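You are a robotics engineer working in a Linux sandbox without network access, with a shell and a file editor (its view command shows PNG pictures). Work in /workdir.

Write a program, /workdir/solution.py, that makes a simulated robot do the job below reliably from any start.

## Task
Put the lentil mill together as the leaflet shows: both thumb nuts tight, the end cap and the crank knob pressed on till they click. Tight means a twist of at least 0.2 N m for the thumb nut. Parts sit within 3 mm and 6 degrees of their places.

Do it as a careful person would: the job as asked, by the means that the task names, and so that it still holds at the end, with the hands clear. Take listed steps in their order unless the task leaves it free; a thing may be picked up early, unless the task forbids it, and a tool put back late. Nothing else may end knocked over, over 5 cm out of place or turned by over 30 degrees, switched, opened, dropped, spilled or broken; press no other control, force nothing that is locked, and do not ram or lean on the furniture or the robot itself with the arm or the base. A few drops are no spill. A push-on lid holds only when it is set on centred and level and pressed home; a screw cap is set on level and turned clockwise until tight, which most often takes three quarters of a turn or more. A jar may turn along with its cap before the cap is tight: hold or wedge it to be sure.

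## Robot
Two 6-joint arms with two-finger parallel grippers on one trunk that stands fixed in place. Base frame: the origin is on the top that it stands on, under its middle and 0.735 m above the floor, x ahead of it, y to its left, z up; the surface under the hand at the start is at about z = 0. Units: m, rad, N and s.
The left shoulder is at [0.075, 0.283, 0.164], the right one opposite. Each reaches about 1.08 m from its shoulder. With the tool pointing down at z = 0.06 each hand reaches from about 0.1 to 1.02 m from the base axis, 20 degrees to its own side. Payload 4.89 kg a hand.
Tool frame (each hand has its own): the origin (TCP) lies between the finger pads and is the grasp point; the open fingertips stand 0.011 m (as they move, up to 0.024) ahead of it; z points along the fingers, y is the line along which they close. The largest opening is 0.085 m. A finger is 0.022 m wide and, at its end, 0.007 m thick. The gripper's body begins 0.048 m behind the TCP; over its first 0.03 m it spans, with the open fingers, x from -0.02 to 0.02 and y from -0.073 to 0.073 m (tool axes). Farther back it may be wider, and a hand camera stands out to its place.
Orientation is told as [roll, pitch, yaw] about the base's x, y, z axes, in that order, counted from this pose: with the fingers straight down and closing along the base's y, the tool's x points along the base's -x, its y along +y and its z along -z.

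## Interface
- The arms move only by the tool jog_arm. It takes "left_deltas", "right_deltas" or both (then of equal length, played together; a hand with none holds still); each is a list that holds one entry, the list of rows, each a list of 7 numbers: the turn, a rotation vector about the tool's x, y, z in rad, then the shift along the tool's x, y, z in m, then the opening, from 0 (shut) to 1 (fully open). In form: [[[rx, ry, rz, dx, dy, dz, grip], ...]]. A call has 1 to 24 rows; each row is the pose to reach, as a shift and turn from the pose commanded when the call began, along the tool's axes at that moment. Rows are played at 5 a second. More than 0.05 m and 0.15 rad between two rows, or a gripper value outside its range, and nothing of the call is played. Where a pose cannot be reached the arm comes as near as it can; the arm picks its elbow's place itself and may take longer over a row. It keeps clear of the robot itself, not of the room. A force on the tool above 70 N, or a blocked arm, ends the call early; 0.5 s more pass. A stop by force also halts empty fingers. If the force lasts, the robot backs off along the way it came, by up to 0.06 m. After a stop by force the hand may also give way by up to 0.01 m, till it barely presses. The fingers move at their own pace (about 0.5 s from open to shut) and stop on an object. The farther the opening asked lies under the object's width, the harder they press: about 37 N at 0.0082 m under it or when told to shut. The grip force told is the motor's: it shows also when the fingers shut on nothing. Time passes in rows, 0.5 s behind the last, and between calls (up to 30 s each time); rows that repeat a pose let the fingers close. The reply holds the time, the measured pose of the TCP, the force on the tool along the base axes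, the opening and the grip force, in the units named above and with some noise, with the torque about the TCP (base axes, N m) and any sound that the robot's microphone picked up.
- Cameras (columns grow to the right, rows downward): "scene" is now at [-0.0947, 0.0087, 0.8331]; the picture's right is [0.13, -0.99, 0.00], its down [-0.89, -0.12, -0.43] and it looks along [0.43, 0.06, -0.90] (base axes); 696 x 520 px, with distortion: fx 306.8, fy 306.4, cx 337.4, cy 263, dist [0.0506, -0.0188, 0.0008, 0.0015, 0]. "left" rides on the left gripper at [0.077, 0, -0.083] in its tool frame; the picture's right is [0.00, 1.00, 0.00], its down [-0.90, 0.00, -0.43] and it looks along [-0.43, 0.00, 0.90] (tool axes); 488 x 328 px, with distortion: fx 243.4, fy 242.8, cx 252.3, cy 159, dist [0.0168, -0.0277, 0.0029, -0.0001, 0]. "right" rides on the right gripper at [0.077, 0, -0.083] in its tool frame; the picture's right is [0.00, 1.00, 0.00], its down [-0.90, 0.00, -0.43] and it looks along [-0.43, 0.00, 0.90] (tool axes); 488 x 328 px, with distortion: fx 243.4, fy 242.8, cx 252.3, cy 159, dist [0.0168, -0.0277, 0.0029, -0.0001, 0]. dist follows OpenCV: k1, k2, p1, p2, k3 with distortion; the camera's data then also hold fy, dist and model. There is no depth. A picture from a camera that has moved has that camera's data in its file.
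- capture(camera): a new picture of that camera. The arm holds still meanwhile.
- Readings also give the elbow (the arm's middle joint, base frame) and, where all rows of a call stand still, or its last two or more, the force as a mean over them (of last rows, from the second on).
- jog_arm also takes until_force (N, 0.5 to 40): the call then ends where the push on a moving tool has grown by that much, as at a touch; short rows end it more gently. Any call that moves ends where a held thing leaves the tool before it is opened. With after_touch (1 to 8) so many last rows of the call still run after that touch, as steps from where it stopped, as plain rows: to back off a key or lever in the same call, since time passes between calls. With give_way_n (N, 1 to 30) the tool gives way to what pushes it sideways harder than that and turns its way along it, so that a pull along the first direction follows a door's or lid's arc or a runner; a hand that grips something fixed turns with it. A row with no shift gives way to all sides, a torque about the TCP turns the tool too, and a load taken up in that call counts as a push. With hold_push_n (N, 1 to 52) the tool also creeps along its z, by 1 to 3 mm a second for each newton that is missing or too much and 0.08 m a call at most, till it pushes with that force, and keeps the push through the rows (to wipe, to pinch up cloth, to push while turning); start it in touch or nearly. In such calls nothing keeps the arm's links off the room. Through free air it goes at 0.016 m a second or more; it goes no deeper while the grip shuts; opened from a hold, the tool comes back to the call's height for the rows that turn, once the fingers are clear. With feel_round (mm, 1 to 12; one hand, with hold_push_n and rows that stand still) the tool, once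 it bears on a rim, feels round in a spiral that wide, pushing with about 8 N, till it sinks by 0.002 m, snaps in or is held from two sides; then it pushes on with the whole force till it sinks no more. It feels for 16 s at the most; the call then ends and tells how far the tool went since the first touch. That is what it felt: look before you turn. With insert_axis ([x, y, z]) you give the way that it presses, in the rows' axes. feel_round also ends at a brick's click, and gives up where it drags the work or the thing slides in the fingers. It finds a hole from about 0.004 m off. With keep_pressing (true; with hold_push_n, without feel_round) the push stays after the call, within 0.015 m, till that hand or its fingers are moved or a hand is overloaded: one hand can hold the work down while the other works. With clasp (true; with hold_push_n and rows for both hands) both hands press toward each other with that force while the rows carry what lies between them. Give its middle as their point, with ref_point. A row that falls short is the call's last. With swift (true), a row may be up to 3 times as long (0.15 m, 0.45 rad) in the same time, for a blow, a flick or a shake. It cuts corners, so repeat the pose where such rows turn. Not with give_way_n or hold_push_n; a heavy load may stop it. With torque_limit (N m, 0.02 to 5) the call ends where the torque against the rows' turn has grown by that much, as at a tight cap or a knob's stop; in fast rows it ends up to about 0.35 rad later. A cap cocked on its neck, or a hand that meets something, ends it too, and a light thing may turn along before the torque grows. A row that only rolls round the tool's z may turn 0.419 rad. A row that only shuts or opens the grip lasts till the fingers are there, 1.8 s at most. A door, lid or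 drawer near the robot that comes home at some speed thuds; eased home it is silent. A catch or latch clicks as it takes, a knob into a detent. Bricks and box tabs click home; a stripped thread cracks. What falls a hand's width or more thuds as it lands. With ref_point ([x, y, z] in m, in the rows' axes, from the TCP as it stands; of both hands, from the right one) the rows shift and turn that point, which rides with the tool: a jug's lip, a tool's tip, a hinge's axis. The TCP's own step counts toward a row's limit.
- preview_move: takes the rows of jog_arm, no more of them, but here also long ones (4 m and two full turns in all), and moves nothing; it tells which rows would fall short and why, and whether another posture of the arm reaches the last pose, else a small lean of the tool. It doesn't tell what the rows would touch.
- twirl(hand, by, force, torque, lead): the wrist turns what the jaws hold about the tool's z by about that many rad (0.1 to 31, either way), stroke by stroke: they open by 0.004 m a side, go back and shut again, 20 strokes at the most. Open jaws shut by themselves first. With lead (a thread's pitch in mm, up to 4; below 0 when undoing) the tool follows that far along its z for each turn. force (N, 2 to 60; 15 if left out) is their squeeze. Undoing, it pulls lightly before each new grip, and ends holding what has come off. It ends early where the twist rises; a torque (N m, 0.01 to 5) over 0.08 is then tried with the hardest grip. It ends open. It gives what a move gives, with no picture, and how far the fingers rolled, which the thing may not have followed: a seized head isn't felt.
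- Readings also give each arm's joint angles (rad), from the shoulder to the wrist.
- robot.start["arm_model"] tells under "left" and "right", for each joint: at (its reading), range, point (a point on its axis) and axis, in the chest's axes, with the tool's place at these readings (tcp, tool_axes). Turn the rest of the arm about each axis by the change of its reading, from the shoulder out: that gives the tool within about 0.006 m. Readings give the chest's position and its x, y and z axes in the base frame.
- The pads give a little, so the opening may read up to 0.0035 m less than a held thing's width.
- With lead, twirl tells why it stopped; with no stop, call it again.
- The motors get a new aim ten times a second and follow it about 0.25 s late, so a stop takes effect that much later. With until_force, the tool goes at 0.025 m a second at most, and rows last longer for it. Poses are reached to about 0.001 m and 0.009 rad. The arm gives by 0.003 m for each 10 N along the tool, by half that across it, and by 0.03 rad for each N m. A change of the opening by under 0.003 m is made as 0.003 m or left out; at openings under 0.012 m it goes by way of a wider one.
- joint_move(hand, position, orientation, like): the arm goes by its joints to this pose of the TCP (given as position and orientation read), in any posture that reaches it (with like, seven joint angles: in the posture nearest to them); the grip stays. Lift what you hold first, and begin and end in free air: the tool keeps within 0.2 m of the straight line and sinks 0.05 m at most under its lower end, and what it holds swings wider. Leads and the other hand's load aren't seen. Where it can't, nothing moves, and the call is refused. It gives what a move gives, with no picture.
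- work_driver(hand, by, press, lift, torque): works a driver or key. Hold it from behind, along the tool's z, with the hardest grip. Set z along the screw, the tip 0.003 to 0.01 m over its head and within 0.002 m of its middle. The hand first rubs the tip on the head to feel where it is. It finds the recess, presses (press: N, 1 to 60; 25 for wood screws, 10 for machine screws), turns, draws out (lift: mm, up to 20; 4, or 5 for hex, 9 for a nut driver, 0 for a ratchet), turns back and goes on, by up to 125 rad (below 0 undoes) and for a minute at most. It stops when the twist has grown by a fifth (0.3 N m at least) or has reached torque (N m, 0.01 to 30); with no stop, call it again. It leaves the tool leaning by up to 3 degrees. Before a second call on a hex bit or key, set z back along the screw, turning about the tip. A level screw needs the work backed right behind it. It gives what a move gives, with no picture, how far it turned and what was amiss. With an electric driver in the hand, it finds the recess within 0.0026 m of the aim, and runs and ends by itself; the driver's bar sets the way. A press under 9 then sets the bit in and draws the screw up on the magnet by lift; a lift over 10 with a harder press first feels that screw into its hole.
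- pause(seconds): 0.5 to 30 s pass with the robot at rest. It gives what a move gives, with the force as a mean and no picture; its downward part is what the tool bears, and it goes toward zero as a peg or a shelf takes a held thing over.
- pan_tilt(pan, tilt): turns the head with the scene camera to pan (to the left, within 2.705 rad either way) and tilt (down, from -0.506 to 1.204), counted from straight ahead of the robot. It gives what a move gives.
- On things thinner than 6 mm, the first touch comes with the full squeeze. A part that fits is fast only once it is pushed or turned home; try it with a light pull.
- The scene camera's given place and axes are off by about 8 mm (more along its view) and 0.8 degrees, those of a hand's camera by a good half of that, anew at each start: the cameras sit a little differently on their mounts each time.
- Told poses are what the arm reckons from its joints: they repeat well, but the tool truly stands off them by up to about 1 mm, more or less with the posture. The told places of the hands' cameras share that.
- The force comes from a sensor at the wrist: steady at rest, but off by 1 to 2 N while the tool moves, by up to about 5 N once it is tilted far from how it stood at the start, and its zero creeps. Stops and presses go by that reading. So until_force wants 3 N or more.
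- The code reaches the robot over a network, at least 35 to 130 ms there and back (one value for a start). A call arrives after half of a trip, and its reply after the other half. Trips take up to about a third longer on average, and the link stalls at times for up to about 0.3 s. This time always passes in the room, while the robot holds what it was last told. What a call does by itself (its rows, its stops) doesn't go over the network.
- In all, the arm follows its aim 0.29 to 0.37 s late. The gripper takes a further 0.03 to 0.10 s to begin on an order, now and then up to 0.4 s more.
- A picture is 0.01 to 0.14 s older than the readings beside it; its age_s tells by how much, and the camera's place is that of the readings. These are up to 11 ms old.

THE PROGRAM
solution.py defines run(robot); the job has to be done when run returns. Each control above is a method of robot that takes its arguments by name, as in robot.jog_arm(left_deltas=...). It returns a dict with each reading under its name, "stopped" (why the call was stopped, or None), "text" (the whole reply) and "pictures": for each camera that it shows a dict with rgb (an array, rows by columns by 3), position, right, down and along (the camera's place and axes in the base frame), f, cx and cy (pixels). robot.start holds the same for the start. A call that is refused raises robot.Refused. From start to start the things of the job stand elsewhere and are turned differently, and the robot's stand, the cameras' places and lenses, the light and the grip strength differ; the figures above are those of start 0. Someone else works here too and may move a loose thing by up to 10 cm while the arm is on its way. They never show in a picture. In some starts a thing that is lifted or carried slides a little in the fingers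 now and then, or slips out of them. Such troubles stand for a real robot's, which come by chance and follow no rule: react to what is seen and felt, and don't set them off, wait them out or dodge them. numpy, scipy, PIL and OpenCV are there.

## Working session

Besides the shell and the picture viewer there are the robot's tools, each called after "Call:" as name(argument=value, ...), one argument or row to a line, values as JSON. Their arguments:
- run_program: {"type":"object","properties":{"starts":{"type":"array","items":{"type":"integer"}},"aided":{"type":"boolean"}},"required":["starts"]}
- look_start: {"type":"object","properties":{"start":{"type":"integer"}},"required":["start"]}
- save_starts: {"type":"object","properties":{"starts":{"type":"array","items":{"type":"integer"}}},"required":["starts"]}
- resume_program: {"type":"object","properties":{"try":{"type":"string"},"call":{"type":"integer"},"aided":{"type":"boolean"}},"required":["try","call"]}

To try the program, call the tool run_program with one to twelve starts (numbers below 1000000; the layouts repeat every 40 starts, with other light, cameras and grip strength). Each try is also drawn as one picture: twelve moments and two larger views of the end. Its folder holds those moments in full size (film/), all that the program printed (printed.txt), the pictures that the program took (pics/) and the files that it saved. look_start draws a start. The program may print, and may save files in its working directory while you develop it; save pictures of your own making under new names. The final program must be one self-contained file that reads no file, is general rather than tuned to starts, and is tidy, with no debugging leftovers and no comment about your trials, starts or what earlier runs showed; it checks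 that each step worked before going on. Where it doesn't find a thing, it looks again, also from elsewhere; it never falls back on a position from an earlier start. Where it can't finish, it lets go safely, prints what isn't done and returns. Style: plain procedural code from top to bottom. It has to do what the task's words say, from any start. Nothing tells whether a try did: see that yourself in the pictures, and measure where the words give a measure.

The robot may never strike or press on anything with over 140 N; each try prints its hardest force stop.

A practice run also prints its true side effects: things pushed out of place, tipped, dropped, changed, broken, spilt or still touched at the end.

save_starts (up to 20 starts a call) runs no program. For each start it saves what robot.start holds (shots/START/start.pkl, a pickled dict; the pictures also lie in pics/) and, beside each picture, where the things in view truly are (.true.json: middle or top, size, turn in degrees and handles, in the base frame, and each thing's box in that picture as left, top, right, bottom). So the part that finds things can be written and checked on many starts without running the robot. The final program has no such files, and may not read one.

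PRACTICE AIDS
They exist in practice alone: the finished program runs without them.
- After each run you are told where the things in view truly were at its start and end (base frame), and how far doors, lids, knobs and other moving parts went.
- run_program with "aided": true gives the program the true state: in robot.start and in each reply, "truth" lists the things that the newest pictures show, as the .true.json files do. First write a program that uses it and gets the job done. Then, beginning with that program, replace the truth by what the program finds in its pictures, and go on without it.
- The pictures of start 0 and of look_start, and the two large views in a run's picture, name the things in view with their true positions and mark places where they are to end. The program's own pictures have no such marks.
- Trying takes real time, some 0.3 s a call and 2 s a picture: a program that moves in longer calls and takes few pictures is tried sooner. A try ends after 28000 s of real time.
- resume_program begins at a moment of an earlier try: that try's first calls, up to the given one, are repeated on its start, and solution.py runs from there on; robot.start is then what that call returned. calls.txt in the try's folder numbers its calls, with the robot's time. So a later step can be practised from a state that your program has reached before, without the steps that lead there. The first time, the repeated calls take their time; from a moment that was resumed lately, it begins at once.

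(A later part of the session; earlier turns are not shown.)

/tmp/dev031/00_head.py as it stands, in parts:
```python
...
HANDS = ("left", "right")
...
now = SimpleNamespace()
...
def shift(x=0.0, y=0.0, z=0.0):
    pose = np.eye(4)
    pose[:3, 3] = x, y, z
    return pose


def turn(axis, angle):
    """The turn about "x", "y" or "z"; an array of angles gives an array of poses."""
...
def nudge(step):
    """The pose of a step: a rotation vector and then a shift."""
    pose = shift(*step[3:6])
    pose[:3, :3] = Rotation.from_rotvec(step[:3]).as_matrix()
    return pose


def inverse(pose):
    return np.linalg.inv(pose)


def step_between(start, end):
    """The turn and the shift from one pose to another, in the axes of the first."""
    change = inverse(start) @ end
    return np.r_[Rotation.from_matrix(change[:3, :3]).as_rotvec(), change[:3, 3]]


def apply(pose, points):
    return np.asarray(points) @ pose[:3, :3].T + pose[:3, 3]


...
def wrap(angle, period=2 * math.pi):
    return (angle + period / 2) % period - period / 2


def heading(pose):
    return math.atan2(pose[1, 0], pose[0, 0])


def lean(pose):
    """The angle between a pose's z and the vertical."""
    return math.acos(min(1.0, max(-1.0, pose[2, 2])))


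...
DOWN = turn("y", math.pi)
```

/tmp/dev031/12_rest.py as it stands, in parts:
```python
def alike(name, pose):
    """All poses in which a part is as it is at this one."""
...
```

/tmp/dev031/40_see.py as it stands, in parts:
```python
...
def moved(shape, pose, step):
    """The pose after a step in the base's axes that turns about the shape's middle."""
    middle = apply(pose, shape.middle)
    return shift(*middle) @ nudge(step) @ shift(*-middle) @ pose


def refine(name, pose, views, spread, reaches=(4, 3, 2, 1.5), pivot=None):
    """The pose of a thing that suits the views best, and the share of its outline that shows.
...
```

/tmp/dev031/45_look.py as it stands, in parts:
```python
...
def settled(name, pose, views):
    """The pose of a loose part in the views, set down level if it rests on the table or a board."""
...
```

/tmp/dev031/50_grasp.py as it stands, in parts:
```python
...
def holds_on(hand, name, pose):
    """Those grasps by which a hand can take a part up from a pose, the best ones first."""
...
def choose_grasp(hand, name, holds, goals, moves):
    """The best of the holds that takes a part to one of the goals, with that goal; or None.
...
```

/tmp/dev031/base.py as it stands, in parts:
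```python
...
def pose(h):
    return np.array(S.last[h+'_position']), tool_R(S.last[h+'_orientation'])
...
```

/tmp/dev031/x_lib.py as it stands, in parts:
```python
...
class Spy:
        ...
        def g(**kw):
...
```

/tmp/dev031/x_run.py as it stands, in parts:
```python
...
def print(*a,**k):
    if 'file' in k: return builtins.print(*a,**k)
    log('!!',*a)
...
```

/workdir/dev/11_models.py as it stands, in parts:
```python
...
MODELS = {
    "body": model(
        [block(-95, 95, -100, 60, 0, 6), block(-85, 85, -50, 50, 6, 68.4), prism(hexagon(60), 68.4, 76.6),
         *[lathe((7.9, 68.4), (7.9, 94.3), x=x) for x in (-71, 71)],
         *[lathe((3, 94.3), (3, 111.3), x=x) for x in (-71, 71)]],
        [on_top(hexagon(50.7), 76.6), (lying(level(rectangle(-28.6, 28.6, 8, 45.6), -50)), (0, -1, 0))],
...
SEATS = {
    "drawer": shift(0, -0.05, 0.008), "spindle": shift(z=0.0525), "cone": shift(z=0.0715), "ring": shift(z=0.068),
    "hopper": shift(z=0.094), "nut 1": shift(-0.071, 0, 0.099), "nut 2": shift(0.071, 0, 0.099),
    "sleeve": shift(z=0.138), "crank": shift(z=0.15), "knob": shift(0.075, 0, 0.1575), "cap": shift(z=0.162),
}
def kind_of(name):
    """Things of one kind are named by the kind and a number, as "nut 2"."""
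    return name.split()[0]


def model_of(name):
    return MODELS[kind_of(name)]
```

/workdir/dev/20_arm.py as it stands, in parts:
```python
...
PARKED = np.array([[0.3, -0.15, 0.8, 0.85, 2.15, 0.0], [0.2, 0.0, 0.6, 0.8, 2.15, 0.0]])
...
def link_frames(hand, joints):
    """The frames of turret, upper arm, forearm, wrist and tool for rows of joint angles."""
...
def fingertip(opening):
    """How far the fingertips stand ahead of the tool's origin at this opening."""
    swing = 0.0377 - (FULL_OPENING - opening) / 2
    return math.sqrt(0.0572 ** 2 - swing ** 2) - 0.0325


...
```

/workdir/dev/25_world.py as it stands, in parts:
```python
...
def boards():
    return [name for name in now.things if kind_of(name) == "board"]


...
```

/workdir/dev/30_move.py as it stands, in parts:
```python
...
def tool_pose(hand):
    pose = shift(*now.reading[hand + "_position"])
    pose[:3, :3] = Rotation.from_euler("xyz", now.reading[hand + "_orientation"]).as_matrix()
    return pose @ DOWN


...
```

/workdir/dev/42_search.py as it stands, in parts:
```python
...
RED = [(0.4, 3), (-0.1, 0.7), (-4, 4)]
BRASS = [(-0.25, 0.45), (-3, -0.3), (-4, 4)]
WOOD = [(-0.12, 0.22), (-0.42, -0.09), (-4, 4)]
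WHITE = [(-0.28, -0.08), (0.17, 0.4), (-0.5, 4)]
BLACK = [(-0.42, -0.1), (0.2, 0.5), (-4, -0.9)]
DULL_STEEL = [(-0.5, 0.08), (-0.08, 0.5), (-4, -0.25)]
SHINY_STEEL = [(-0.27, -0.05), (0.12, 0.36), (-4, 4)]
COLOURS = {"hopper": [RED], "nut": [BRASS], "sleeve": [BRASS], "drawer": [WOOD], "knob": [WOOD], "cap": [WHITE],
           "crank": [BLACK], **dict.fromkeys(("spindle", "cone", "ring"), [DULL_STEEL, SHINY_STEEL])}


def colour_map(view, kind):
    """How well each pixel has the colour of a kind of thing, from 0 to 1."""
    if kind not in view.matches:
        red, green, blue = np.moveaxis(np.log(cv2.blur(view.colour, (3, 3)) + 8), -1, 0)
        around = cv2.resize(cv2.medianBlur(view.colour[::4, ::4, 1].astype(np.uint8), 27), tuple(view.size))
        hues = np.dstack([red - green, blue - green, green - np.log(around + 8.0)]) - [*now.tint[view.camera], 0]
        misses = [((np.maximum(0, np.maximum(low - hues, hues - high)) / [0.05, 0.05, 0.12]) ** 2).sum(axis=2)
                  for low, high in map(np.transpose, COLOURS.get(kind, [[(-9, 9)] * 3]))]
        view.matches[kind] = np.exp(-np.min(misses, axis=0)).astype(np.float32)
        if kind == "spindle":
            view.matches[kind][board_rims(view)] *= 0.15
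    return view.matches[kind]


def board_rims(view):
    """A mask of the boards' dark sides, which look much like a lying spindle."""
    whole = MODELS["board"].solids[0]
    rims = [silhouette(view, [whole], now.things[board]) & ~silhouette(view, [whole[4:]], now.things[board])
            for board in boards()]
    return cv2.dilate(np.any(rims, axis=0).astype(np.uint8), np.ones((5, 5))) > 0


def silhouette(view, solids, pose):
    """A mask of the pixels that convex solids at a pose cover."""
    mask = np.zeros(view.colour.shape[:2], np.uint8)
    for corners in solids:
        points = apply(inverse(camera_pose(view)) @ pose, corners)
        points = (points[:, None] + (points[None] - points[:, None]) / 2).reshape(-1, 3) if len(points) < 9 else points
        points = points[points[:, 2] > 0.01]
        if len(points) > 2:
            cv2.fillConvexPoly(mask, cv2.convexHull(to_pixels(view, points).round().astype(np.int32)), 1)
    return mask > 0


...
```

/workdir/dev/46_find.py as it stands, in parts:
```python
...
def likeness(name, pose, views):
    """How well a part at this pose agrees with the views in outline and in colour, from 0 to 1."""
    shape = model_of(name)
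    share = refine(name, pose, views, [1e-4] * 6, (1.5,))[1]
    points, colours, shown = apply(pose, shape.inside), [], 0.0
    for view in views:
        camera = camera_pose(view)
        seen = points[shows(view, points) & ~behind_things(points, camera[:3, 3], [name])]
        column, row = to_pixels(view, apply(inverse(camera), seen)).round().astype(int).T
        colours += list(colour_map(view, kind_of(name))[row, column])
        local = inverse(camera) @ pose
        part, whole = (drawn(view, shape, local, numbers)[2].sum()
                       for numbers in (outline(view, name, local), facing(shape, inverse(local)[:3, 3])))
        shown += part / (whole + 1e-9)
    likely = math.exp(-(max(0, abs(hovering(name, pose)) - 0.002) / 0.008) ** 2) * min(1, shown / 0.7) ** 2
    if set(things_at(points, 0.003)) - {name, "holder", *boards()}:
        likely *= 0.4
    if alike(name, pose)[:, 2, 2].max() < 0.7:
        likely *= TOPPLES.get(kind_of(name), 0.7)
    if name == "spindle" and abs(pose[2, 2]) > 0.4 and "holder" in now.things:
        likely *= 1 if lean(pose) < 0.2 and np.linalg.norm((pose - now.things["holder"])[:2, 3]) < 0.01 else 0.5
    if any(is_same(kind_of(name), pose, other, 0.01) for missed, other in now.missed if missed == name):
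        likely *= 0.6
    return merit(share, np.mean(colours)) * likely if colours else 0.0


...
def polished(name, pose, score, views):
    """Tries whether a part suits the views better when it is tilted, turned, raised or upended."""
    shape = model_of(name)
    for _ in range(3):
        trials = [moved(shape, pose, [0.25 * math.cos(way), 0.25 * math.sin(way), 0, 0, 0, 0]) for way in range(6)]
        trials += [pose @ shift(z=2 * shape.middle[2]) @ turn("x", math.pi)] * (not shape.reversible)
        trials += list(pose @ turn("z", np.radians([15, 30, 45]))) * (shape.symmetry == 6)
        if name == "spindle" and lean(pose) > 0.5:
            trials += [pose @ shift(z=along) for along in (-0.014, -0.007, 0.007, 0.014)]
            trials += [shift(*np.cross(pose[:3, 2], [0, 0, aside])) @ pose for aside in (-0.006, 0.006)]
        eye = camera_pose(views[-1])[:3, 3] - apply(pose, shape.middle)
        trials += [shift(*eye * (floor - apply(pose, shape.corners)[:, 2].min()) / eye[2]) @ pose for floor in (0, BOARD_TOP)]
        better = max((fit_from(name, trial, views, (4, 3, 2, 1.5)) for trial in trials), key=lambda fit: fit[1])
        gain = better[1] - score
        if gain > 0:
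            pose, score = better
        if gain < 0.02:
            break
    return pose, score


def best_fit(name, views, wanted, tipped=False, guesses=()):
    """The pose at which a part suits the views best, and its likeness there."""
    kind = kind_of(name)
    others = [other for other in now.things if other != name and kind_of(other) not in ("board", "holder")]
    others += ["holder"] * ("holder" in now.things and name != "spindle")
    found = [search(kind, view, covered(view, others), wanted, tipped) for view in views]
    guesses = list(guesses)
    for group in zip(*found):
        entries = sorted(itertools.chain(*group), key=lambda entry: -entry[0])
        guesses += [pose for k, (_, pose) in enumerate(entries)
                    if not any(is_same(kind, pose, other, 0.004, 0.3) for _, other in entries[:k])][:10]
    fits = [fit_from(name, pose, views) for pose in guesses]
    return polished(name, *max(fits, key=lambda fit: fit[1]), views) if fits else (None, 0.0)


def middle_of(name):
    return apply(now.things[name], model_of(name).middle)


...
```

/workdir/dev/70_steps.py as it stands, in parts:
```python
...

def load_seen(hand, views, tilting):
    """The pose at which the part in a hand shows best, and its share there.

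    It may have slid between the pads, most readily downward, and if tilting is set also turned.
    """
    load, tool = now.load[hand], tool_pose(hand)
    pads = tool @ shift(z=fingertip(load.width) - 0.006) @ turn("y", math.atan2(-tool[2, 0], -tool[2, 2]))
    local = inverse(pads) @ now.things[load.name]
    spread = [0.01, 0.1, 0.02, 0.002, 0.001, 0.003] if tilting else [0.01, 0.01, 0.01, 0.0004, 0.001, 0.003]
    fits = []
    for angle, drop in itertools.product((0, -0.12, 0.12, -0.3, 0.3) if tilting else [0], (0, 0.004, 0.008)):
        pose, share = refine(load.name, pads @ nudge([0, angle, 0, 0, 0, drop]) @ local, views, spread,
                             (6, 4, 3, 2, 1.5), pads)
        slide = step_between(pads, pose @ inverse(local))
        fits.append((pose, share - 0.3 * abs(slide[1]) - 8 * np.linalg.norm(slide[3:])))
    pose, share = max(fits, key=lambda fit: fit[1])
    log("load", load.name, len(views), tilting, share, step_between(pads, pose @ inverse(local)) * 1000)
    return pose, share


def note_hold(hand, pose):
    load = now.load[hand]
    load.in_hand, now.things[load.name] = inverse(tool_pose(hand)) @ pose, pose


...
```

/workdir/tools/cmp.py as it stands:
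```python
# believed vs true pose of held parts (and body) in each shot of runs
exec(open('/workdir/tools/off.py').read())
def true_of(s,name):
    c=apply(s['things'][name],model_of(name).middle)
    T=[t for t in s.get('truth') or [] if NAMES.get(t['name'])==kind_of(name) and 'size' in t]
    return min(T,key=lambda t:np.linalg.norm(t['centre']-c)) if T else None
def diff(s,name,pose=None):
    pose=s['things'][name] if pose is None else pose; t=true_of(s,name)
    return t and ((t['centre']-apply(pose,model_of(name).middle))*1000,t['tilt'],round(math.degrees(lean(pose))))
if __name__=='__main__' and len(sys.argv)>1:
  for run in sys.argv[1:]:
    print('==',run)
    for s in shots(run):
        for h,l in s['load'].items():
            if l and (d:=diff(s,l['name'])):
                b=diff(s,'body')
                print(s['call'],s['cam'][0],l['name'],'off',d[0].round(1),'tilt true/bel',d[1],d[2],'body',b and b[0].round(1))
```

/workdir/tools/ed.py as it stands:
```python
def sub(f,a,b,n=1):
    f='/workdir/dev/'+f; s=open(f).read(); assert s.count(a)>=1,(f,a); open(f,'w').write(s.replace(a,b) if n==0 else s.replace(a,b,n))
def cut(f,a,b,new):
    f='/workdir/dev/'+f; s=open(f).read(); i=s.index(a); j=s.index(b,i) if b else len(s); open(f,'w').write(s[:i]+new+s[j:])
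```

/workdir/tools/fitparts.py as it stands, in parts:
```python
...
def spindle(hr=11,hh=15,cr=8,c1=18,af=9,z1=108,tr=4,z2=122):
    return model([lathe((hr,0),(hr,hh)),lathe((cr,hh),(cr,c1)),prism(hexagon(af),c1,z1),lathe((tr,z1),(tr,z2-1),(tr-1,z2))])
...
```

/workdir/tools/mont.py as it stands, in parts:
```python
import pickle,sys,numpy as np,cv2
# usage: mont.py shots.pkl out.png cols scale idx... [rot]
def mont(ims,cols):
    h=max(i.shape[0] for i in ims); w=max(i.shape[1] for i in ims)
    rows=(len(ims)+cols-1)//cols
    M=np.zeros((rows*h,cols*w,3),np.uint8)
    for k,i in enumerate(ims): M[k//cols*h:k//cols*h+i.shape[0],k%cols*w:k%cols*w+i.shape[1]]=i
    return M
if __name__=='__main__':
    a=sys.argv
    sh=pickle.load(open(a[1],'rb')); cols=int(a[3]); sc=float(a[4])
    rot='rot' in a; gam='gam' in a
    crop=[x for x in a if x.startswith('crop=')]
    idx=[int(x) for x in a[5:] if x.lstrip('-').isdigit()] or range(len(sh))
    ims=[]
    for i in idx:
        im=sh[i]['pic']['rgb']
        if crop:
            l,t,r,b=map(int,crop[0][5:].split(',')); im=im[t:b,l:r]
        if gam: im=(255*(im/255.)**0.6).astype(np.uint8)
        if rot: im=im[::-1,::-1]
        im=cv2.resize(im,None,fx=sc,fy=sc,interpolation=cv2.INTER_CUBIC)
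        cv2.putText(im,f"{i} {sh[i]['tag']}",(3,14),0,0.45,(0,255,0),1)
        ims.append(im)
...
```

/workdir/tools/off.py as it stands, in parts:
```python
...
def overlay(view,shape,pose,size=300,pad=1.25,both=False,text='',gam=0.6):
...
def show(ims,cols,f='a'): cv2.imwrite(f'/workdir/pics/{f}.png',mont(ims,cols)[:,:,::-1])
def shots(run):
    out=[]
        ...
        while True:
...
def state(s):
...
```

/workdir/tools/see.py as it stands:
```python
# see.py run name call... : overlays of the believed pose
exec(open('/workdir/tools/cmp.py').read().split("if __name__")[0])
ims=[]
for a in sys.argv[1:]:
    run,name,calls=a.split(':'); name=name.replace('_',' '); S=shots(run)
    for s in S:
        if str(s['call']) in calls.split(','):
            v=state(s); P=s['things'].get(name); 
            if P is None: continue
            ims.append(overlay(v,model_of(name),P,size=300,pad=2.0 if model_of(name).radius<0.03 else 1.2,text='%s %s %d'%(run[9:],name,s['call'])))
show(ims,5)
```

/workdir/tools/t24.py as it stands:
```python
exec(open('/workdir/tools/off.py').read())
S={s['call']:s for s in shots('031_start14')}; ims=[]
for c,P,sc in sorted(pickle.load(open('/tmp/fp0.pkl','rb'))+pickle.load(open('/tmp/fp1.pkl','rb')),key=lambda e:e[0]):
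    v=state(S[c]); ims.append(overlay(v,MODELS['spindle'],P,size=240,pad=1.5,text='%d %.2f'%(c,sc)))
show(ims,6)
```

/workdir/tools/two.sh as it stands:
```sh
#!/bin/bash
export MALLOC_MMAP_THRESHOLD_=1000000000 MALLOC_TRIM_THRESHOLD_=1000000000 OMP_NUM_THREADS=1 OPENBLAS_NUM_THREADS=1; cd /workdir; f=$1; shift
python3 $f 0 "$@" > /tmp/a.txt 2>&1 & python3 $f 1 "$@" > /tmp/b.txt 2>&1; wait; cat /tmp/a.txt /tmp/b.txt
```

View /workdir/pics/a.png

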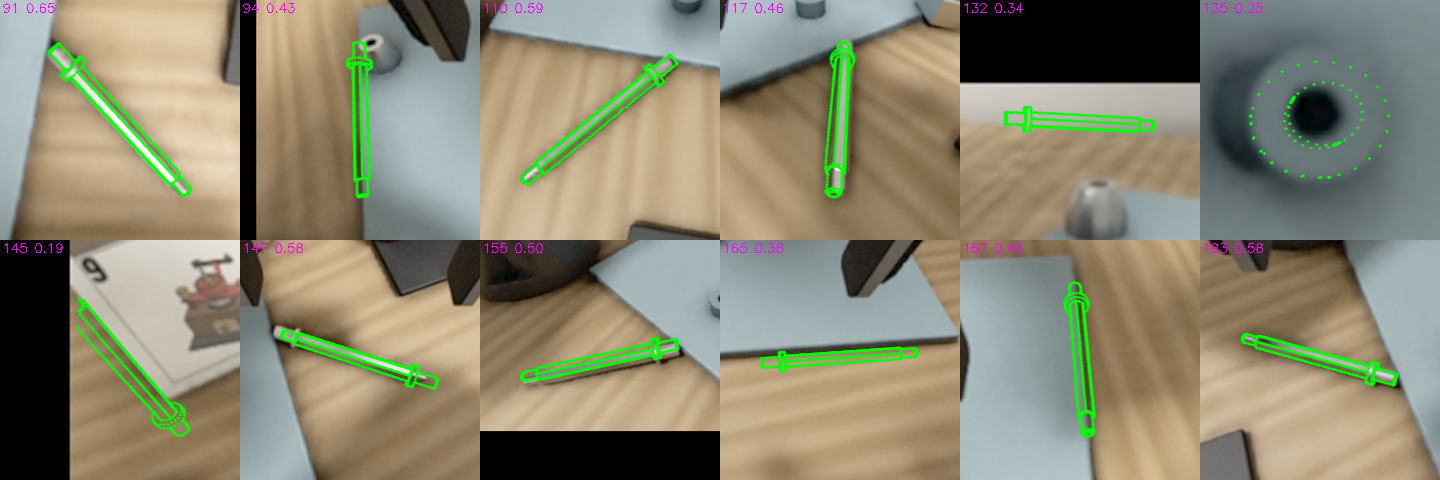

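```bash
cd /workdir && cat > tools/t23.py <<'E'
exec(open('/workdir/tools/off.py').read())
S={s['call']:s for s in shots('031_start14')}; ims=[]
for c in (94,165,167,132):
    v=state(S[c]); im=v.colour.copy(); m=board_rims(v); im[m]=im[m]*0.6+[100,0,0]
    cm=colour_map(v,'spindle'); ims+=[im.clip(0,255).astype('u1')[::-1,::-1],np.dstack([cm*255]*3).astype('u1')[::-1,::-1]]
show(ims,4)
for n in (1,2,3,5,6,7,11,13,14,19,30):
    S=shots('031_start%d'%n); s=S[16]; T=[t for q in S[:15] for t in q.get('truth') or [] if t['name']=='mill parts board']
    for b in('board 1','board 2'):
        P=s['things'][b]; t=min(T,key=lambda t:np.linalg.norm(t['centre']-P[:3,3])); print(n,((t['centre']-P[:3,3])[:2]*1000).round(),round(wrap(t['yaw']-math.degrees(heading(P)),180),1),end='  ')
    print()
E
python3 tools/t23.py
```

```text
1 [ 1. -1.] 0.1  1 [-1.  1.] -0.4  
2 [-0.  0.] -0.5  2 [0. 2.] 0.4  
3 [ 1. -0.] 0.4  3 [-0.  2.] 0.3  
5 [1. 0.] 0.4  5 [1. 1.] -0.1  
6 [ 1. -1.] 0.3  6 [1. 1.] 0.3  
7 [ 0. -0.] 0.1  7 [-0.  1.] -0.3  
11 [-0. -0.] -0.4  11 [-1.  1.] -0.1  
13 [ 1. -0.] -0.4  13 [1. 0.] 0.1  
14 [ 0. -1.] -0.2  14 [1. 1.] -0.4  
19 [ 1. -0.] 0.1  19 [0. 0.] 0.3  
30 [-0. -1.] -0.2  30 [0. 1.] -0.3  
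```

View /workdir/pics/a.png

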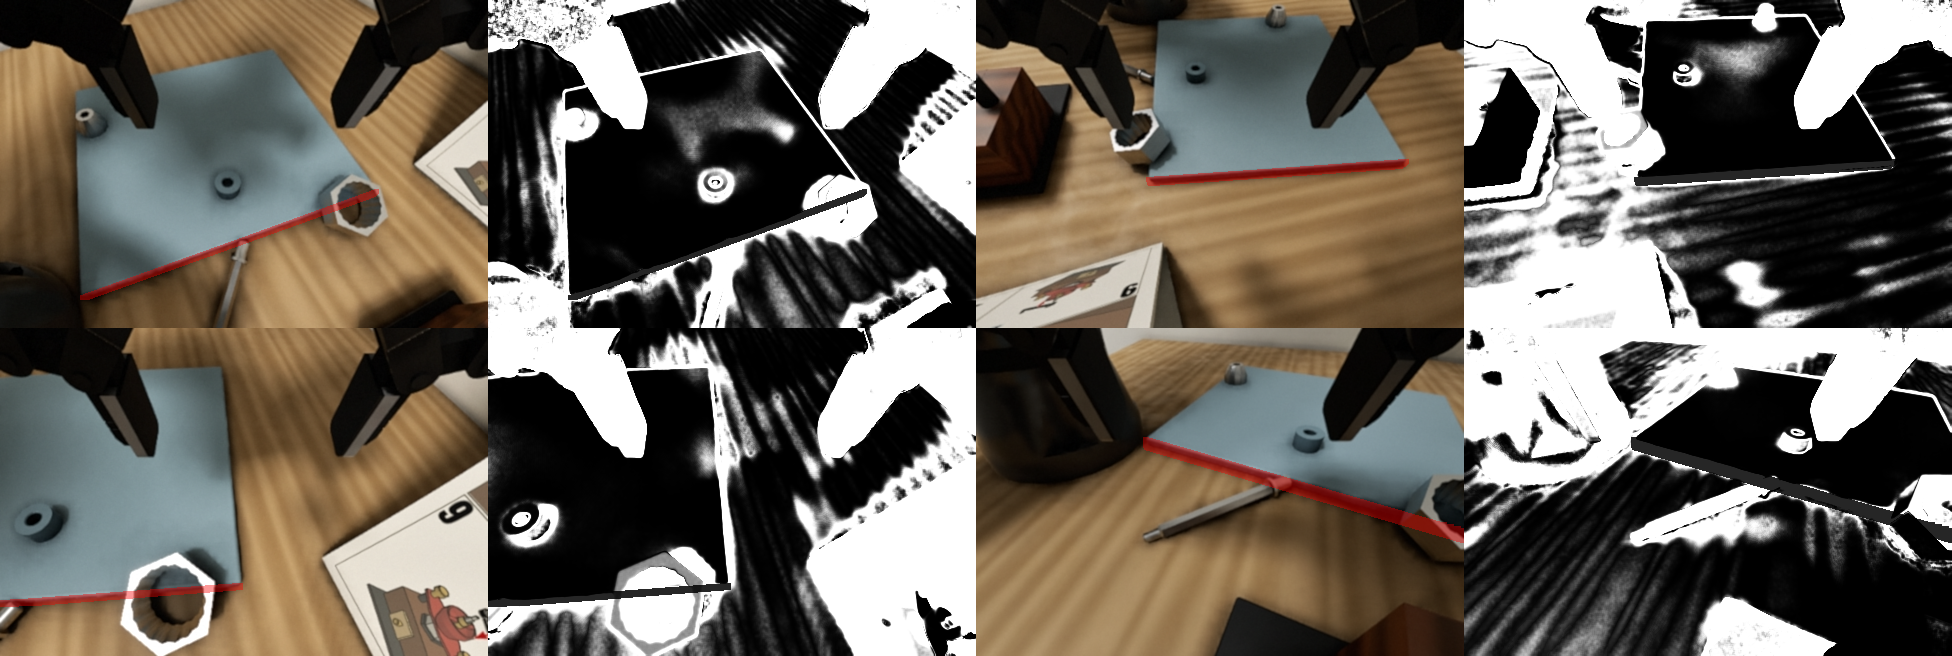

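```bash
cd /workdir && cat > /tmp/e1.py <<'E'
exec(open('/workdir/tools/ed.py').read())
cut('42_search.py','DULL_STEEL = ','def colour_map','''DULL_STEEL = [(-0.5, 0.08), (-0.08, 0.5), (-4, -0.25)]
SHINY_STEEL = [(-0.27, -0.04), (0.1, 0.36), (-4, 4)]
COLOURS = {"hopper": [RED], "nut": [BRASS], "sleeve": [BRASS], "drawer": [WOOD], "knob": [WOOD], "cap": [WHITE],
           "crank": [BLACK], "spindle": [SHINY_STEEL], "cone": [DULL_STEEL, SHINY_STEEL], "ring": [DULL_STEEL, SHINY_STEEL]}


''')
cut('42_search.py','def board_rims','def silhouette','''def board_rims(view):
    """A mask of the boards' edges, which look much like a lying spindle."""
    whole, rims = MODELS["board"].solids[0], False
    for board in boards():
        outer, top = (silhouette(view, [solid], now.things[board]).astype(np.uint8) for solid in (whole, whole[4:]))
        rims |= cv2.dilate(outer, np.ones((5, 5))) > cv2.erode(top, np.ones((5, 5)))
    return rims


''')
sub('46_find.py','''    points, colours, shown = apply(pose, shape.inside), [], 0.0
''','''    points, colours, shown = apply(pose, shape.inside), [], 0.0
    standing = name == "spindle" and abs(pose[2, 2]) > 0.4
''')
sub('46_find.py','colour_map(view, kind_of(name))[row','colour_map(view, "ring" if standing else kind_of(name))[row')
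sub('46_find.py','''    if name == "spindle" and abs(pose[2, 2]) > 0.4 and "holder" in now.things:''','''    if standing and "holder" in now.things:''')
sub('46_find.py','''    guesses = list(guesses)
''','''    guesses = [*guesses, *[now.things["holder"]] * (name == "spindle")] if "holder" in now.things else list(guesses)
''')
E
python3 /tmp/e1.py; cat > tools/t23.py <<'E'
exec(open('/workdir/tools/off.py').read())
S=shots('031_start14'); true=np.array([.242,.359,.006]); out=[]
for s in [s for s in S if s['call'] in(94,110,117,132,135,145,147,155,165,167,183,91)][int(sys.argv[1])::2]:
    v=state(s); now.things.pop('spindle',0); t0=time.time()
    P,sc=best_fit('spindle',[v],on_table,True); out.append((s['call'],P,sc)); print(s['call'],((apply(P,MODELS['spindle'].middle)-true)*1000).round(),'%.0fs'%(time.time()-t0))
pickle.dump(out,open('/tmp/fp%s.pkl'%sys.argv[1],'wb'))
E
tools/two.sh tools/t23.py; python3 tools/t24.py
```

```text
91 [ 0. -2.  5.] 19s
110 [-0. -2.  5.] 12s
132 [-103.  498.    4.] 19s
145 [   2. -171.    5.] 24s
155 [-1. -3.  5.] 16s
167 [69. 24. 43.] 8s
94 [21. 15. 48.] 14s
117 [-7. -2.  7.] 15s
135 [21.  3. 48.] 16s
147 [-1.  0.  1.] 12s
165 [133. -54.  15.] 14s
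183 [ 0. -3.  6.] 17s
```

View /workdir/pics/a.png

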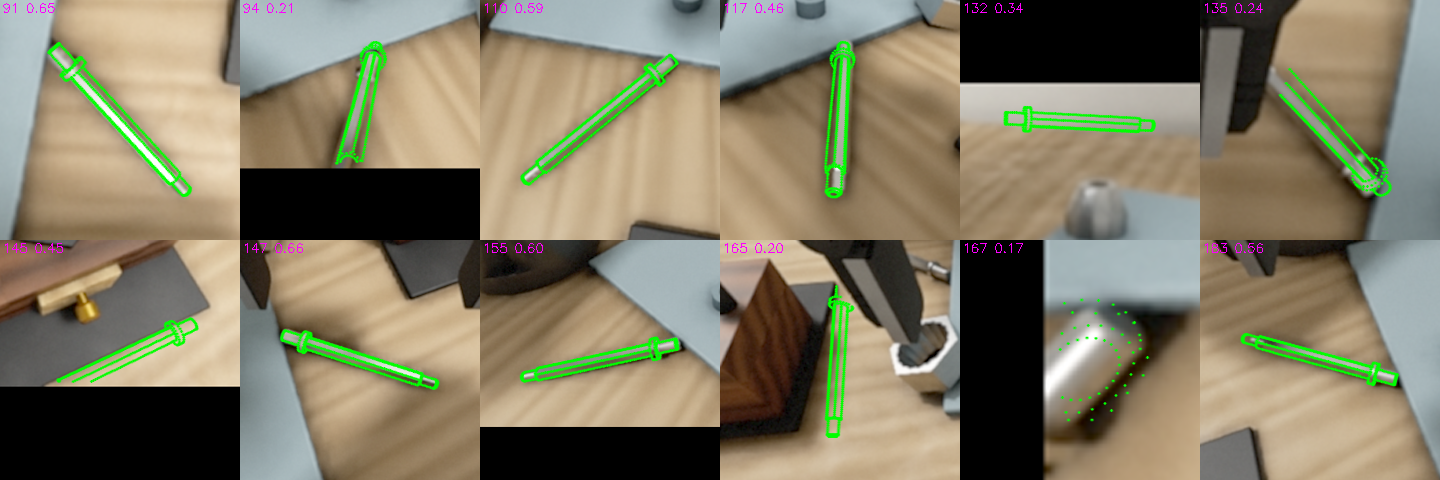

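```bash
cd /workdir && cat > /tmp/e1.py <<'E'
exec(open('/workdir/tools/ed.py').read())
cut('42_search.py','def board_rims','def silhouette','''def board_rims(view):
    """A mask of the mill's plate and of the boards' edges, which look much like a lying spindle."""
    whole, rims = MODELS["board"].solids[0], silhouette(view, MODELS["body"].solids[:1], now.things["body"])
    for board in boards():
        outer, top = (silhouette(view, [solid], now.things[board]).astype(np.uint8) for solid in (whole, whole[4:]))
        rims |= cv2.dilate(outer, np.ones((5, 5))) > cv2.erode(top, np.ones((5, 5)))
    return rims


''')
E
python3 /tmp/e1.py; cat > tools/t23.py <<'E'
exec(open('/workdir/tools/off.py').read())
S={s['call']:s for s in shots('031_start14')}; true=np.array([.242,.359,.006])
for a,b in [(110,147),(155,183),(91,110),(117,121)][int(sys.argv[1])::2]:
    V=[state(S[a]),state(S[b])]; now.things.pop('spindle',0); t0=time.time()
    P,sc=best_fit('spindle',V,lambda p:np.linalg.norm(p-true)<0.08,True); ls=[likeness('spindle',P,[v]) for v in V]; now.things['spindle']=P
    P,sh=settled('spindle',P,V); now.things['spindle']=P
    print(a,b,'%.2f'%sc,np.round(ls,2),((apply(P,MODELS['spindle'].middle)-true)*1000).round(1),'lean %.1f roll %.0f'%(math.degrees(lean(P)),math.degrees(math.atan2(P[2,0],P[2,1]))%60),'%.0fs'%(time.time()-t0))
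    for h in HANDS: now.reading[h+'_joint angles']=np.insert(PARKED[0],2,0); T=link_frames(h,PARKED)[-1][0]; now.reading[h+'_position']=T[:3,3]; now.reading[h+'_orientation']=Rotation.from_matrix((T@DOWN)[:3,:3]).as_euler('xyz')
    body=now.things['body']; moves=np.array([shift(z=.01),shift(z=.055)])
    for h in HANDS:
        H=holds_on(h,'spindle',P); g=choose_grasp(h,'spindle',H,alike('spindle',body@SEATS['spindle']),body@moves@inverse(body))
        print('  ',h,len(H[0]),g and (round(g.cost,2),g.width,(P@g.tool)[:3,2],(P@g.tool)[:3,1],(g.goal@g.tool)[:3,2],g.tool[2,3].round(3)))
E
tools/two.sh tools/t23.py
```

```text
110 147 0.59 [0.54 0.65] [-1.5  0.   1.3] lean 93.0 roll 24 28s
   left 12 None
   right 46 (6.13, 0.01, array([ 0.34,  0.43, -0.83]), array([-0.67,  0.74,  0.11]), array([-0.68,  0.54, -0.5 ]), 0.082)
91 110 0.59 [0.65 0.54] [ 0.1 -1.8  4.4] lean 96.6 roll 39 14s
   left 116 (2.31, 0.009000000000000001, array([-0.16,  0.34, -0.93]), array([-0.65,  0.67,  0.36]), array([-0.36,  0.93, -0.  ]), 0.076)
   right 191 (4.11, 0.01, array([ 0.21,  0.32, -0.92]), array([-0.67,  0.74,  0.11]), array([-0.57,  0.78, -0.26]), 0.071)
155 183 0.56 [0.58 0.53] [-1.4 -0.5  0.9] lean 92.0 roll 30 19s
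   left 3 None
   right 74 (5.34, 0.01, array([ 0.22,  0.2 , -0.96]), array([ 0.67, -0.74, -0.  ]), array([ 0.15,  0.95, -0.26]), 0.085)
117 121 0.51 [0.43 0.62] [-0.2 -1.6  2.8] lean 92.4 roll 50 19s
   left 101 None
   right 208 (2.32, 0.009000000000000001, array([ 0.11,  0.33, -0.94]), array([ 0.67, -0.72, -0.18]), array([ 0.6 ,  0.75, -0.26]), 0.087)
```

```bash
cd /workdir && cat > /tmp/e1.py <<'E'
exec(open('/workdir/tools/ed.py').read())
cut('70_steps.py','def load_seen','def note_hold','''def load_seen(hand, views, angles):
    """The pose at which the part in a hand shows best, and its share there.

    It may have slid between the pads, most readily downward, and turned there by about one of the angles.
    """
    load, tool = now.load[hand], tool_pose(hand)
    pads = tool @ shift(z=fingertip(load.width) - 0.006) @ turn("y", math.atan2(-tool[2, 0], -tool[2, 2]))
    local = inverse(pads) @ now.things[load.name]
    spread = [0.01, 0.1, 0.02, 0.002, 0.001, 0.003] if any(angles) else [0.01, 0.01, 0.01, 0.0004, 0.001, 0.003]
    far = max(0.009, np.ptp(model_of(load.name).corners[:, 2]) / 4)
    fits = []
    for angle, drop in itertools.product(angles, np.arange(0, far, 0.004)):
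        pose, share = refine(load.name, pads @ nudge([0, angle, 0, 0, 0, drop]) @ local, views, spread,
                             (6, 4, 3, 2, 1.5), pads)
        slide = step_between(pads, pose @ inverse(local))
        fits.append((pose, share - 0.09 * abs(slide[1]) / max(0.3, *angles) - 0.07 * np.linalg.norm(slide[3:]) / far))
    pose, share = max(fits, key=lambda fit: fit[1])
    log("load", load.name, len(views), any(angles), share, step_between(pads, pose @ inverse(local)) * 1000)
    return pose, share


''')
sub('70_steps.py','HUB = ','''# Angles by which a part may have turned between the pads.
STRAIGHT, TILTED, SWUNG = [0], [0, -0.12, 0.12, -0.3, 0.3], [-0.2, 0.2, -0.4, 0.4, -0.6, 0.6, -0.85, 0.85]
HUB = ''')
E
python3 /tmp/e1.py; cat > tools/t23.py <<'E'
exec(open('/workdir/tools/cmp.py').read().split("if __name__")[0])
log=lambda *a:0
for n in (11,6,1,2,3,5,7,13,19,30)[int(sys.argv[1])::2]:
    S=[s for s in shots('031_start%d'%n) if any(l and l['name'] in(['spindle']+['crank']*(n==6)) for l in s['load'].values())]
    for i,s in enumerate(S):
        h=[h for h,l in s['load'].items() if l][0]; name=s['load'][h]['name']
        V=[state(q) for q in ([S[i-1],s] if s['cam']!=h else [s])]
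        out=[]
        for A in (STRAIGHT,TILTED,SWUNG):
            t0=time.time(); P,sh=load_seen(h,V,A); d=diff(s,name,P); out.append('%.2f %s'%(sh,d and '%s t%d/%d'%(d[0].round(),d[1],d[2]))+' %.0fs'%(time.time()-t0))
        print(n,name,s['call'],len(V),' | '.join(out))
E
tools/two.sh tools/t23.py
```

```text
11 spindle 95 1 0.16 [ -3.  18. -21.] t18/0 1s | 0.17 [ -3.  18. -16.] t18/2 5s | 0.33 [-13.  35. -18.] t18/35 7s
11 spindle 96 1 0.18 [ -3.  18. -14.] t18/0 1s | 0.17 [ -4.  20. -15.] t18/2 4s | 0.28 [-14.  36. -16.] t18/35 5s
11 spindle 100 2 0.12 [ -4.  18. -23.] t18/0 1s | 0.17 [  2.   7. -23.] t18/20 8s | 0.25 [  3.   4. -14.] t18/21 13s
1 spindle 101 1 0.51 [ 1. -1. -2.] t0/1 1s | 0.52 [ 0. -0. -1.] t0/1 4s | 0.35 [-1.  2.  9.] t0/9 7s
3 spindle 84 1 0.56 [-0.  0. -1.] t0/0 1s | 0.56 [-1.  0. -1.] t0/1 5s | 0.33 [-5.  4. 17.] t0/9 7s
7 spindle 83 1 0.53 [-0.  0. -0.] t0/1 1s | 0.55 [-0.  1. -0.] t0/1 4s | 0.30 [ 2. -4.  2.] t0/9 6s
19 spindle 132 1 0.46 [ 0.  1. -2.] t0/0 1s | 0.46 [-1.  2.  4.] t0/1 4s | 0.29 [ 3. -3.  2.] t0/10 6s
6 spindle 99 1 0.40 [ 0.  1. -4.] t0/0 1s | 0.40 [ 0.  2. -3.] t0/0 4s | 0.25 [-1.  4. 25.] t0/8 7s
6 crank 410 1 0.10 [-8. -2. -3.] t11/1 0s | 0.10 [-8. -3. -2.] t11/1 2s | 0.16 [-11. -14.  22.] t11/47 3s
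6 crank 411 1 0.08 [-7. -2. -3.] t11/1 0s | 0.08 [-5. -1.  7.] t11/2 2s | 0.15 [-11. -13.  22.] t11/46 3s
6 crank 415 2 0.10 [-8. -2. -3.] t11/0 1s | 0.11 [-9. -2. -2.] t11/1 3s | 0.14 [-5. -2. 10.] t11/17 5s
6 crank 443 1 0.52 [ 2.  0. -2.] t1/1 0s | 0.53 [ 2.  1. -1.] t1/1 1s | 0.53 [ 2.  1. -1.] t1/0 2s
2 spindle 81 1 0.50 [-1. -0. -1.] t0/0 1s | 0.50 [-1.  0. -1.] t0/0 5s | 0.32 [ 1. -1.  2.] t0/8 7s
5 spindle 146 1 0.50 [ 1. -0. -1.] t0/0 1s | 0.51 [ 0. -0. -1.] t0/0 4s | 0.34 [-3.  0. 24.] t0/10 7s
13 spindle 115 1 0.47 [-0.  0. -0.] t0/0 1s | 0.47 [-0.  0.  0.] t0/0 4s | 0.27 [ 5. -0.  3.] t0/9 7s
30 spindle 122 1 0.57 [-0.  0. -0.] t0/0 1s | 0.57 [-0.  0. -0.] t0/0 5s | 0.35 [-2.  3. 14.] t0/9 7s
```

```bash
cd /workdir && python3 tools/see.py 031_start11:spindle:89,95,100 031_start6:crank:410,415 && cat > tools/t24.py <<'E'
exec(open('/workdir/tools/cmp.py').read().split("if __name__")[0])
for n,name,calls in((11,'spindle',(95,100)),(6,'crank',(410,415))):
    for s in shots('031_start%d'%n):
        if s['call'] in calls:
            state(s); h=[h for h,l in s['load'].items() if l][0]; T=tool_pose(h); t=true_of(s,name)
            print(n,s['call'],h,'w',s['reading'][h+'_gripper_width'],'tool z',T[:3,2],'y',T[:3,1],'bel yaw %.0f'%math.degrees(heading(now.things[name])),t['centre'],t['yaw'],t['tilt'],t['size'],'bel',apply(now.things[name],model_of(name).middle)*1000, 'F',s['reading'][h+'_force'])
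E
python3 tools/t24.py; sed -n 160,172p runs/031_start6/log.txt | cut -c1-150
```

```text
11 95 left w 0.0064 tool z [ 0. -0. -1.] y [0.86 0.5  0.  ] bel yaw 90 [0.3, -0.004, 0.128] -163.0 18 [0.016, 0.016, 0.122] bel [303.08 -21.69 149.3 ] F [0.0, 0.2, -1.0]
11 100 left w 0.0064 tool z [ 0. -0. -1.] y [0.86 0.5  0.  ] bel yaw 90 [0.299, -0.004, 0.128] -163.0 18 [0.016, 0.016, 0.122] bel [303.34 -21.69 149.3 ] F [0.2, 0.0, -0.9]
6 410 right w 0.0179 tool z [ 0.14  0.23 -0.96] y [-0.85  0.53  0.01] bel yaw -92 [0.295, -0.05, 0.204] 79.0 11 [0.094, 0.02, 0.022] bel [302.73 -47.89 206.47] F [0.9, -1.1, -0.1]
6 415 right w 0.0179 tool z [ 0.14  0.22 -0.97] y [-0.85  0.53  0.  ] bel yaw -92 [0.295, -0.05, 0.205] 78.0 11 [0.094, 0.02, 0.022] bel [302.76 -48.15 207.16] F [1.2, -1.6, -0.3]
[398 1090s] inspect crank 0.3633 0.3633 [178.29 -95.53  19.95   1.2   -0.34  -4.22]
[400 1096s] inspect crank 0.4127 0.317 0.5083 [-104.39   -0.76  -34.18    0.31    1.34    0.96]
[403 1112s] pregrasp crank right 0.2653 [-47.23   2.77   3.43  -0.02  -0.57   0.14] tool [ 0.02 -0.14 -0.99] 0.02 2.593
[406 1117s] grip 0.0179 23.9
[410 1130s] mill 0.661 [ 0.89  0.14 -4.99 -0.04 -0.14 -0.95]
[410 1130s] load crank 1 False 0.09775 [-0.08 -2.35  2.94 -0.03 -0.13 -0.76]
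[410 1130s] load crank 1 True 0.1025 [ 0.11  0.51  1.29 -1.16 -0.1   0.17]
[411 1130s] mill 0.6683 [ 0.22 -0.02 -2.13 -0.26 -0.13 -0.36]
[415 1139s] mill 0.6348 [-0.25  0.11  4.53 -0.69  1.27  0.31]
[417 1144s] load crank 2 False 0.1071 [-0.17 -4.32  3.95 -0.04 -0.21 -0.9 ]
[417 1144s] load crank 2 True 0.1183 [  1.57 -18.72  -5.43  -0.71  -0.22  -0.37]
[417 1144s] !! put_on crank: the crank is not to be seen in the fingers
[419 1147s]   <jog_arm> stopped in row 14 (right hand): the held thing left the tool; the commanded pose is now the measured one thud None
```

View /workdir/pics/a.png

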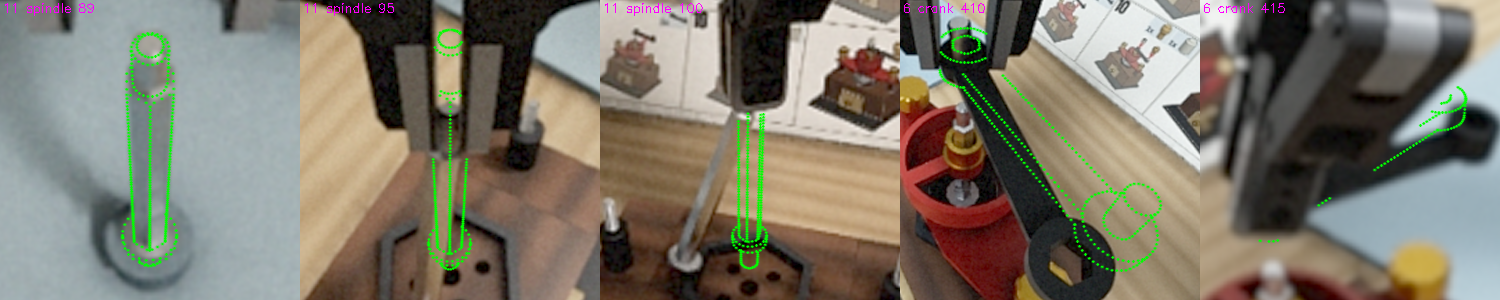

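```bash
cd /workdir && cat > tools/t24.py <<'E'
import re,glob,numpy as np,collections
I=collections.defaultdict(list);P=collections.defaultdict(list);G=collections.defaultdict(list);A=collections.defaultdict(list);Ld=collections.defaultdict(list)
for d in sorted(glob.glob('/workdir/runs/031*')):
    if d.endswith(('t14','t8')): continue
    last=None
    for l in open(d+'/log.txt'):
        x=re.sub(r'nut \d','nut',l.split('] ',1)[-1]).split()
        if x[0]=='inspect': last=float(x[2])
        if x[0]=='pregrasp': k=x[1]; I[k].append(last); P[k].append(float(x[3])); w=float(x[-2])
        if x[0]=='grip' and last: G[k].append(round((float(x[1])-w)*1000,1)); last=None
        if x[0]=='at' and float(x[2])>0.2: A[x[1]].append(float(x[2]))
        if x[0]=='load' and x[3]=='False': Ld[x[1]].append(float(x[4]))
q=lambda v:' '.join('%.2f'%a for a in np.sort(v)[[0,1,len(v)//2]])
for k in I: print(k,'insp',q(I[k]),'| pre',q(P[k]),'| load',q(Ld[k]),'| at',q(A[k]),'| grip',min(G[k]),np.median(G[k]),max(G[k]))
E
python3 tools/t24.py; cat > /tmp/e1.py <<'E'
exec(open('/workdir/tools/ed.py').read())
sub('46_find.py','''        if name == "spindle" and lean(pose) > 0.5:''','''        trials += [moved(shape, pose, [0, 0, math.pi, 0, 0, 0])] * (shape.symmetry == 1)
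        if name == "spindle" and lean(pose) > 0.5:''')
E
python3 /tmp/e1.py; cat > tools/t23.py <<'E'
exec(open('/workdir/tools/cmp.py').read().split("if __name__")[0])
S={s['call']:s for s in shots('031_start6')}; ims=[]
V=[state(S[398]),state(S[400])]; P0=now.things['crank']; c=middle_of('crank'); t=true_of(S[400],'crank'); print(t['centre'],t['yaw'],t['tilt'],c,math.degrees(heading(P0)))
for W in (V[:1],V):
    P,sc=best_fit('crank',W,lambda p:np.linalg.norm(p-c)<0.05,True,[P0]); print(sc,diff(S[400],'crank',P),math.degrees(heading(P)))
ims=[overlay(v,MODELS['crank'],Q,pad=1.3) for v in V for Q in (P0,P)]
show(ims,4)
E
python3 tools/t23.py; grep -n 'crank' runs/031_start6/log.txt | head -3
```

```text
drawer insp 0.64 0.66 0.70 | pre 0.06 0.71 0.76 | load 0.57 0.60 0.69 | at 0.22 0.22 0.70 | grip -0.1 0.0 4.0
spindle insp 0.41 0.42 0.52 | pre 0.44 0.44 0.50 | load 0.11 0.16 0.49 | at 0.45 0.51 0.55 | grip -0.3 0.05 0.4
cone insp 0.44 0.47 0.61 | pre 0.44 0.56 0.61 | load 0.57 0.59 0.64 | at 0.54 0.57 0.61 | grip 0.5 0.6 1.0
ring insp 0.47 0.50 0.62 | pre 0.55 0.61 0.79 | load 0.52 0.56 0.70 | at 0.75 0.76 0.87 | grip -0.1 0.0 0.1
hopper insp 0.56 0.59 0.69 | pre 0.05 0.74 0.77 | load 0.53 0.55 0.72 | at 0.67 0.67 0.72 | grip -0.9 -0.1 0.1
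nut insp 0.45 0.49 0.63 | pre 0.48 0.51 0.65 | load 0.45 0.46 0.56 | at 0.44 0.46 0.62 | grip -0.9 0.2 0.4
sleeve insp 0.58 0.64 0.73 | pre 0.77 0.78 0.80 | load 0.43 0.48 0.54 | at 0.23 0.43 0.56 | grip -0.7 -0.3 0.0
crank insp 0.41 0.54 0.67 | pre 0.27 0.28 0.60 | load 0.10 0.11 0.55 | at 0.25 0.26 0.61 | grip -2.1 -0.1 0.1
knob insp 0.53 0.59 0.67 | pre 0.54 0.57 0.63 | load 0.43 0.48 0.64 | at 0.36 0.44 0.50 | grip -0.6 -0.2 -0.1
cap insp 0.58 0.58 0.68 | pre 0.51 0.54 0.69 | load 0.38 0.52 0.58 | at 0.46 0.51 0.64 | grip -1.1 -0.4 0.1
[0.327, -0.291, 0.021] -83.0 0 [ 0.33 -0.29  0.02] 97.67468887212524
0.619349525636519 (array([ 1.27, -0.35, -1.23]), 0, 0) -83.31012259785865
0.6811494307187221 (array([ 1.05, -0.19, -0.68]), 0, 0) -83.46781265029001
7:[39 86s] crank 0.4983
160:[398 1090s] inspect crank 0.3633 0.3633 [178.29 -95.53  19.95   1.2   -0.34  -4.22]
161:[400 1096s] inspect crank 0.4127 0.317 0.5083 [-104.39   -0.76  -34.18    0.31    1.34    0.96]
```

View /workdir/pics/a.png

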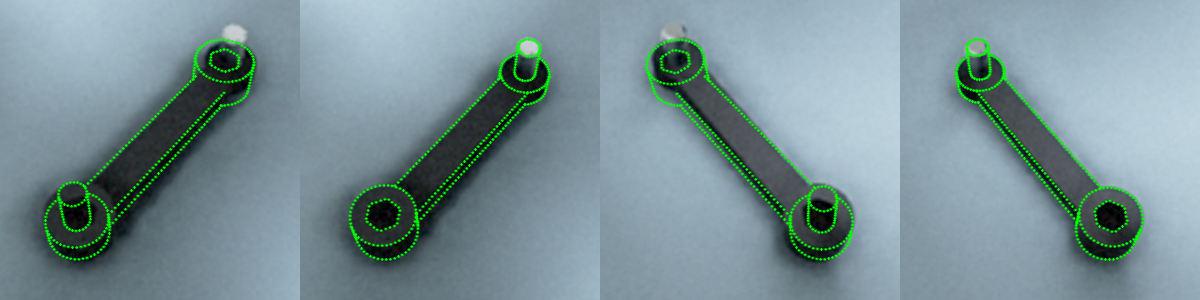

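```bash
cd /workdir && grep -n -B8 -A6 'crank does not sit' runs/031_start7/log.txt | cut -c1-130; grep 'crank 0' runs/031_start7/log.txt | tail -5| cut -c1-130; sed -n 17,22p runs/031_start13/log.txt | cut -c1-140;  grep -h 'pregrasp crank' runs/031_*/log.txt | cut -c1-140 | sort -k6 -n | head -3; python3 tools/see.py 031_start7:crank:478,481,484,487,489 031_start13:drawer:42,45,50
```

```text
211-[475 1205s] push crank 3.234 [0.  0.3 0.6]
212-[476 1206s] push crank 0.2339 [0.2 1.2 0.9]
213-[480 1211s] mill 0.796 [-0.02 -0.36 -0.1  -0.03 -0.15 -0.03]
214-[480 1211s] at crank 0.1897 [ 0.29  1.49  6.02  0.5  -0.65  0.1 ]
215-[483 1216s] mill 0.4984 [-0.18  0.7  -1.85  0.54 -0.26 -0.09]
216-[483 1216s] at crank 0.3003 [-0.49 10.08 -8.17 -0.27 -0.24  0.02]
217-[485 1220s] mill 0.7161 [ 0.72 -0.14  2.98 -0.16  0.07 -0.13]
218-[485 1220s] at crank 0.2542 [  1.63  16.   -14.92   0.24   0.07  -0.82]
219:[485 1220s] !! put_on crank: the crank does not sit in its place
220-[487 1223s] mill 0.7191 [ 0.6  -0.17  0.41 -0.    0.11  0.04]
221-[487 1223s] at crank 0.2591 [  1.3   18.33 -17.59   0.36   0.02  -0.72]
222-[489 1227s] mill 0.7746 [-1.25 -0.26 -1.67 -1.06 -0.36  0.66]
223-[489 1227s] at crank 0.3658 [  4.16   0.45 -14.84   0.08  -0.29   1.09]
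224-[489 1227s] checkpoint put_on_crank cpu 400
225-[491 1230s] inspect knob 0.2302 0.2302 [ 19.74  17.2  205.41  -0.17   0.32  -0.34]
[487 1223s] at crank 0.2591 [  1.3   18.33 -17.59   0.36   0.02  -0.72]
[489 1227s] at crank 0.3658 [  4.16   0.45 -14.84   0.08  -0.29   1.09]
[512 1306s] crank 0.7169 [   6.68   -3.57 -124.15    0.22    0.37   -0.03]
[570 1430s] crank 0.6362 [  3.17 -11.05 -96.92   0.26  -0.26   0.35]
[584 1466s] crank 0.5528 [  0.31 -12.56 -19.93   0.23  -0.24   0.38]
[43 123s] inspect drawer 0.7009 0.7009 [  -8.94   -8.54 3134.92    0.96   83.76    1.51]
[46 129s] inspect drawer 0.6814 0.701 0.669 [ 0.33 -1.99  0.22  0.13  0.05 -0.01]
[50 153s] pregrasp drawer left 0.7631 [ 0.59 -0.14  0.42 -0.04  0.26 -0.01] tool [-0.22 -0.13 -0.97] 0.056 1.308
[53 159s] grip 0.06 23.6
[55 162s] !! start_drawer : the fingers did not get their hold
[59 170s] mill 0.6469 [ 0.93 -1.84 -0.82  0.39  0.19 -0.34]
[403 1112s] pregrasp crank right 0.2653 [-47.23   2.77   3.43  -0.02  -0.57   0.14] tool [ 0.02 -0.14 -0.99] 0.02 2.593
[437 1202s] pregrasp crank left 0.2804 [-0.01  0.02 -0.47 -0.04  0.01 -0.03] tool [-0.  0. -1.] 0.02 1.514
[362 1020s] pregrasp crank right 0.5018 [-0.07  0.26 -0.9  -0.29 -0.03  0.12] tool [-0.  0. -1.] 0.02 1.388
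```

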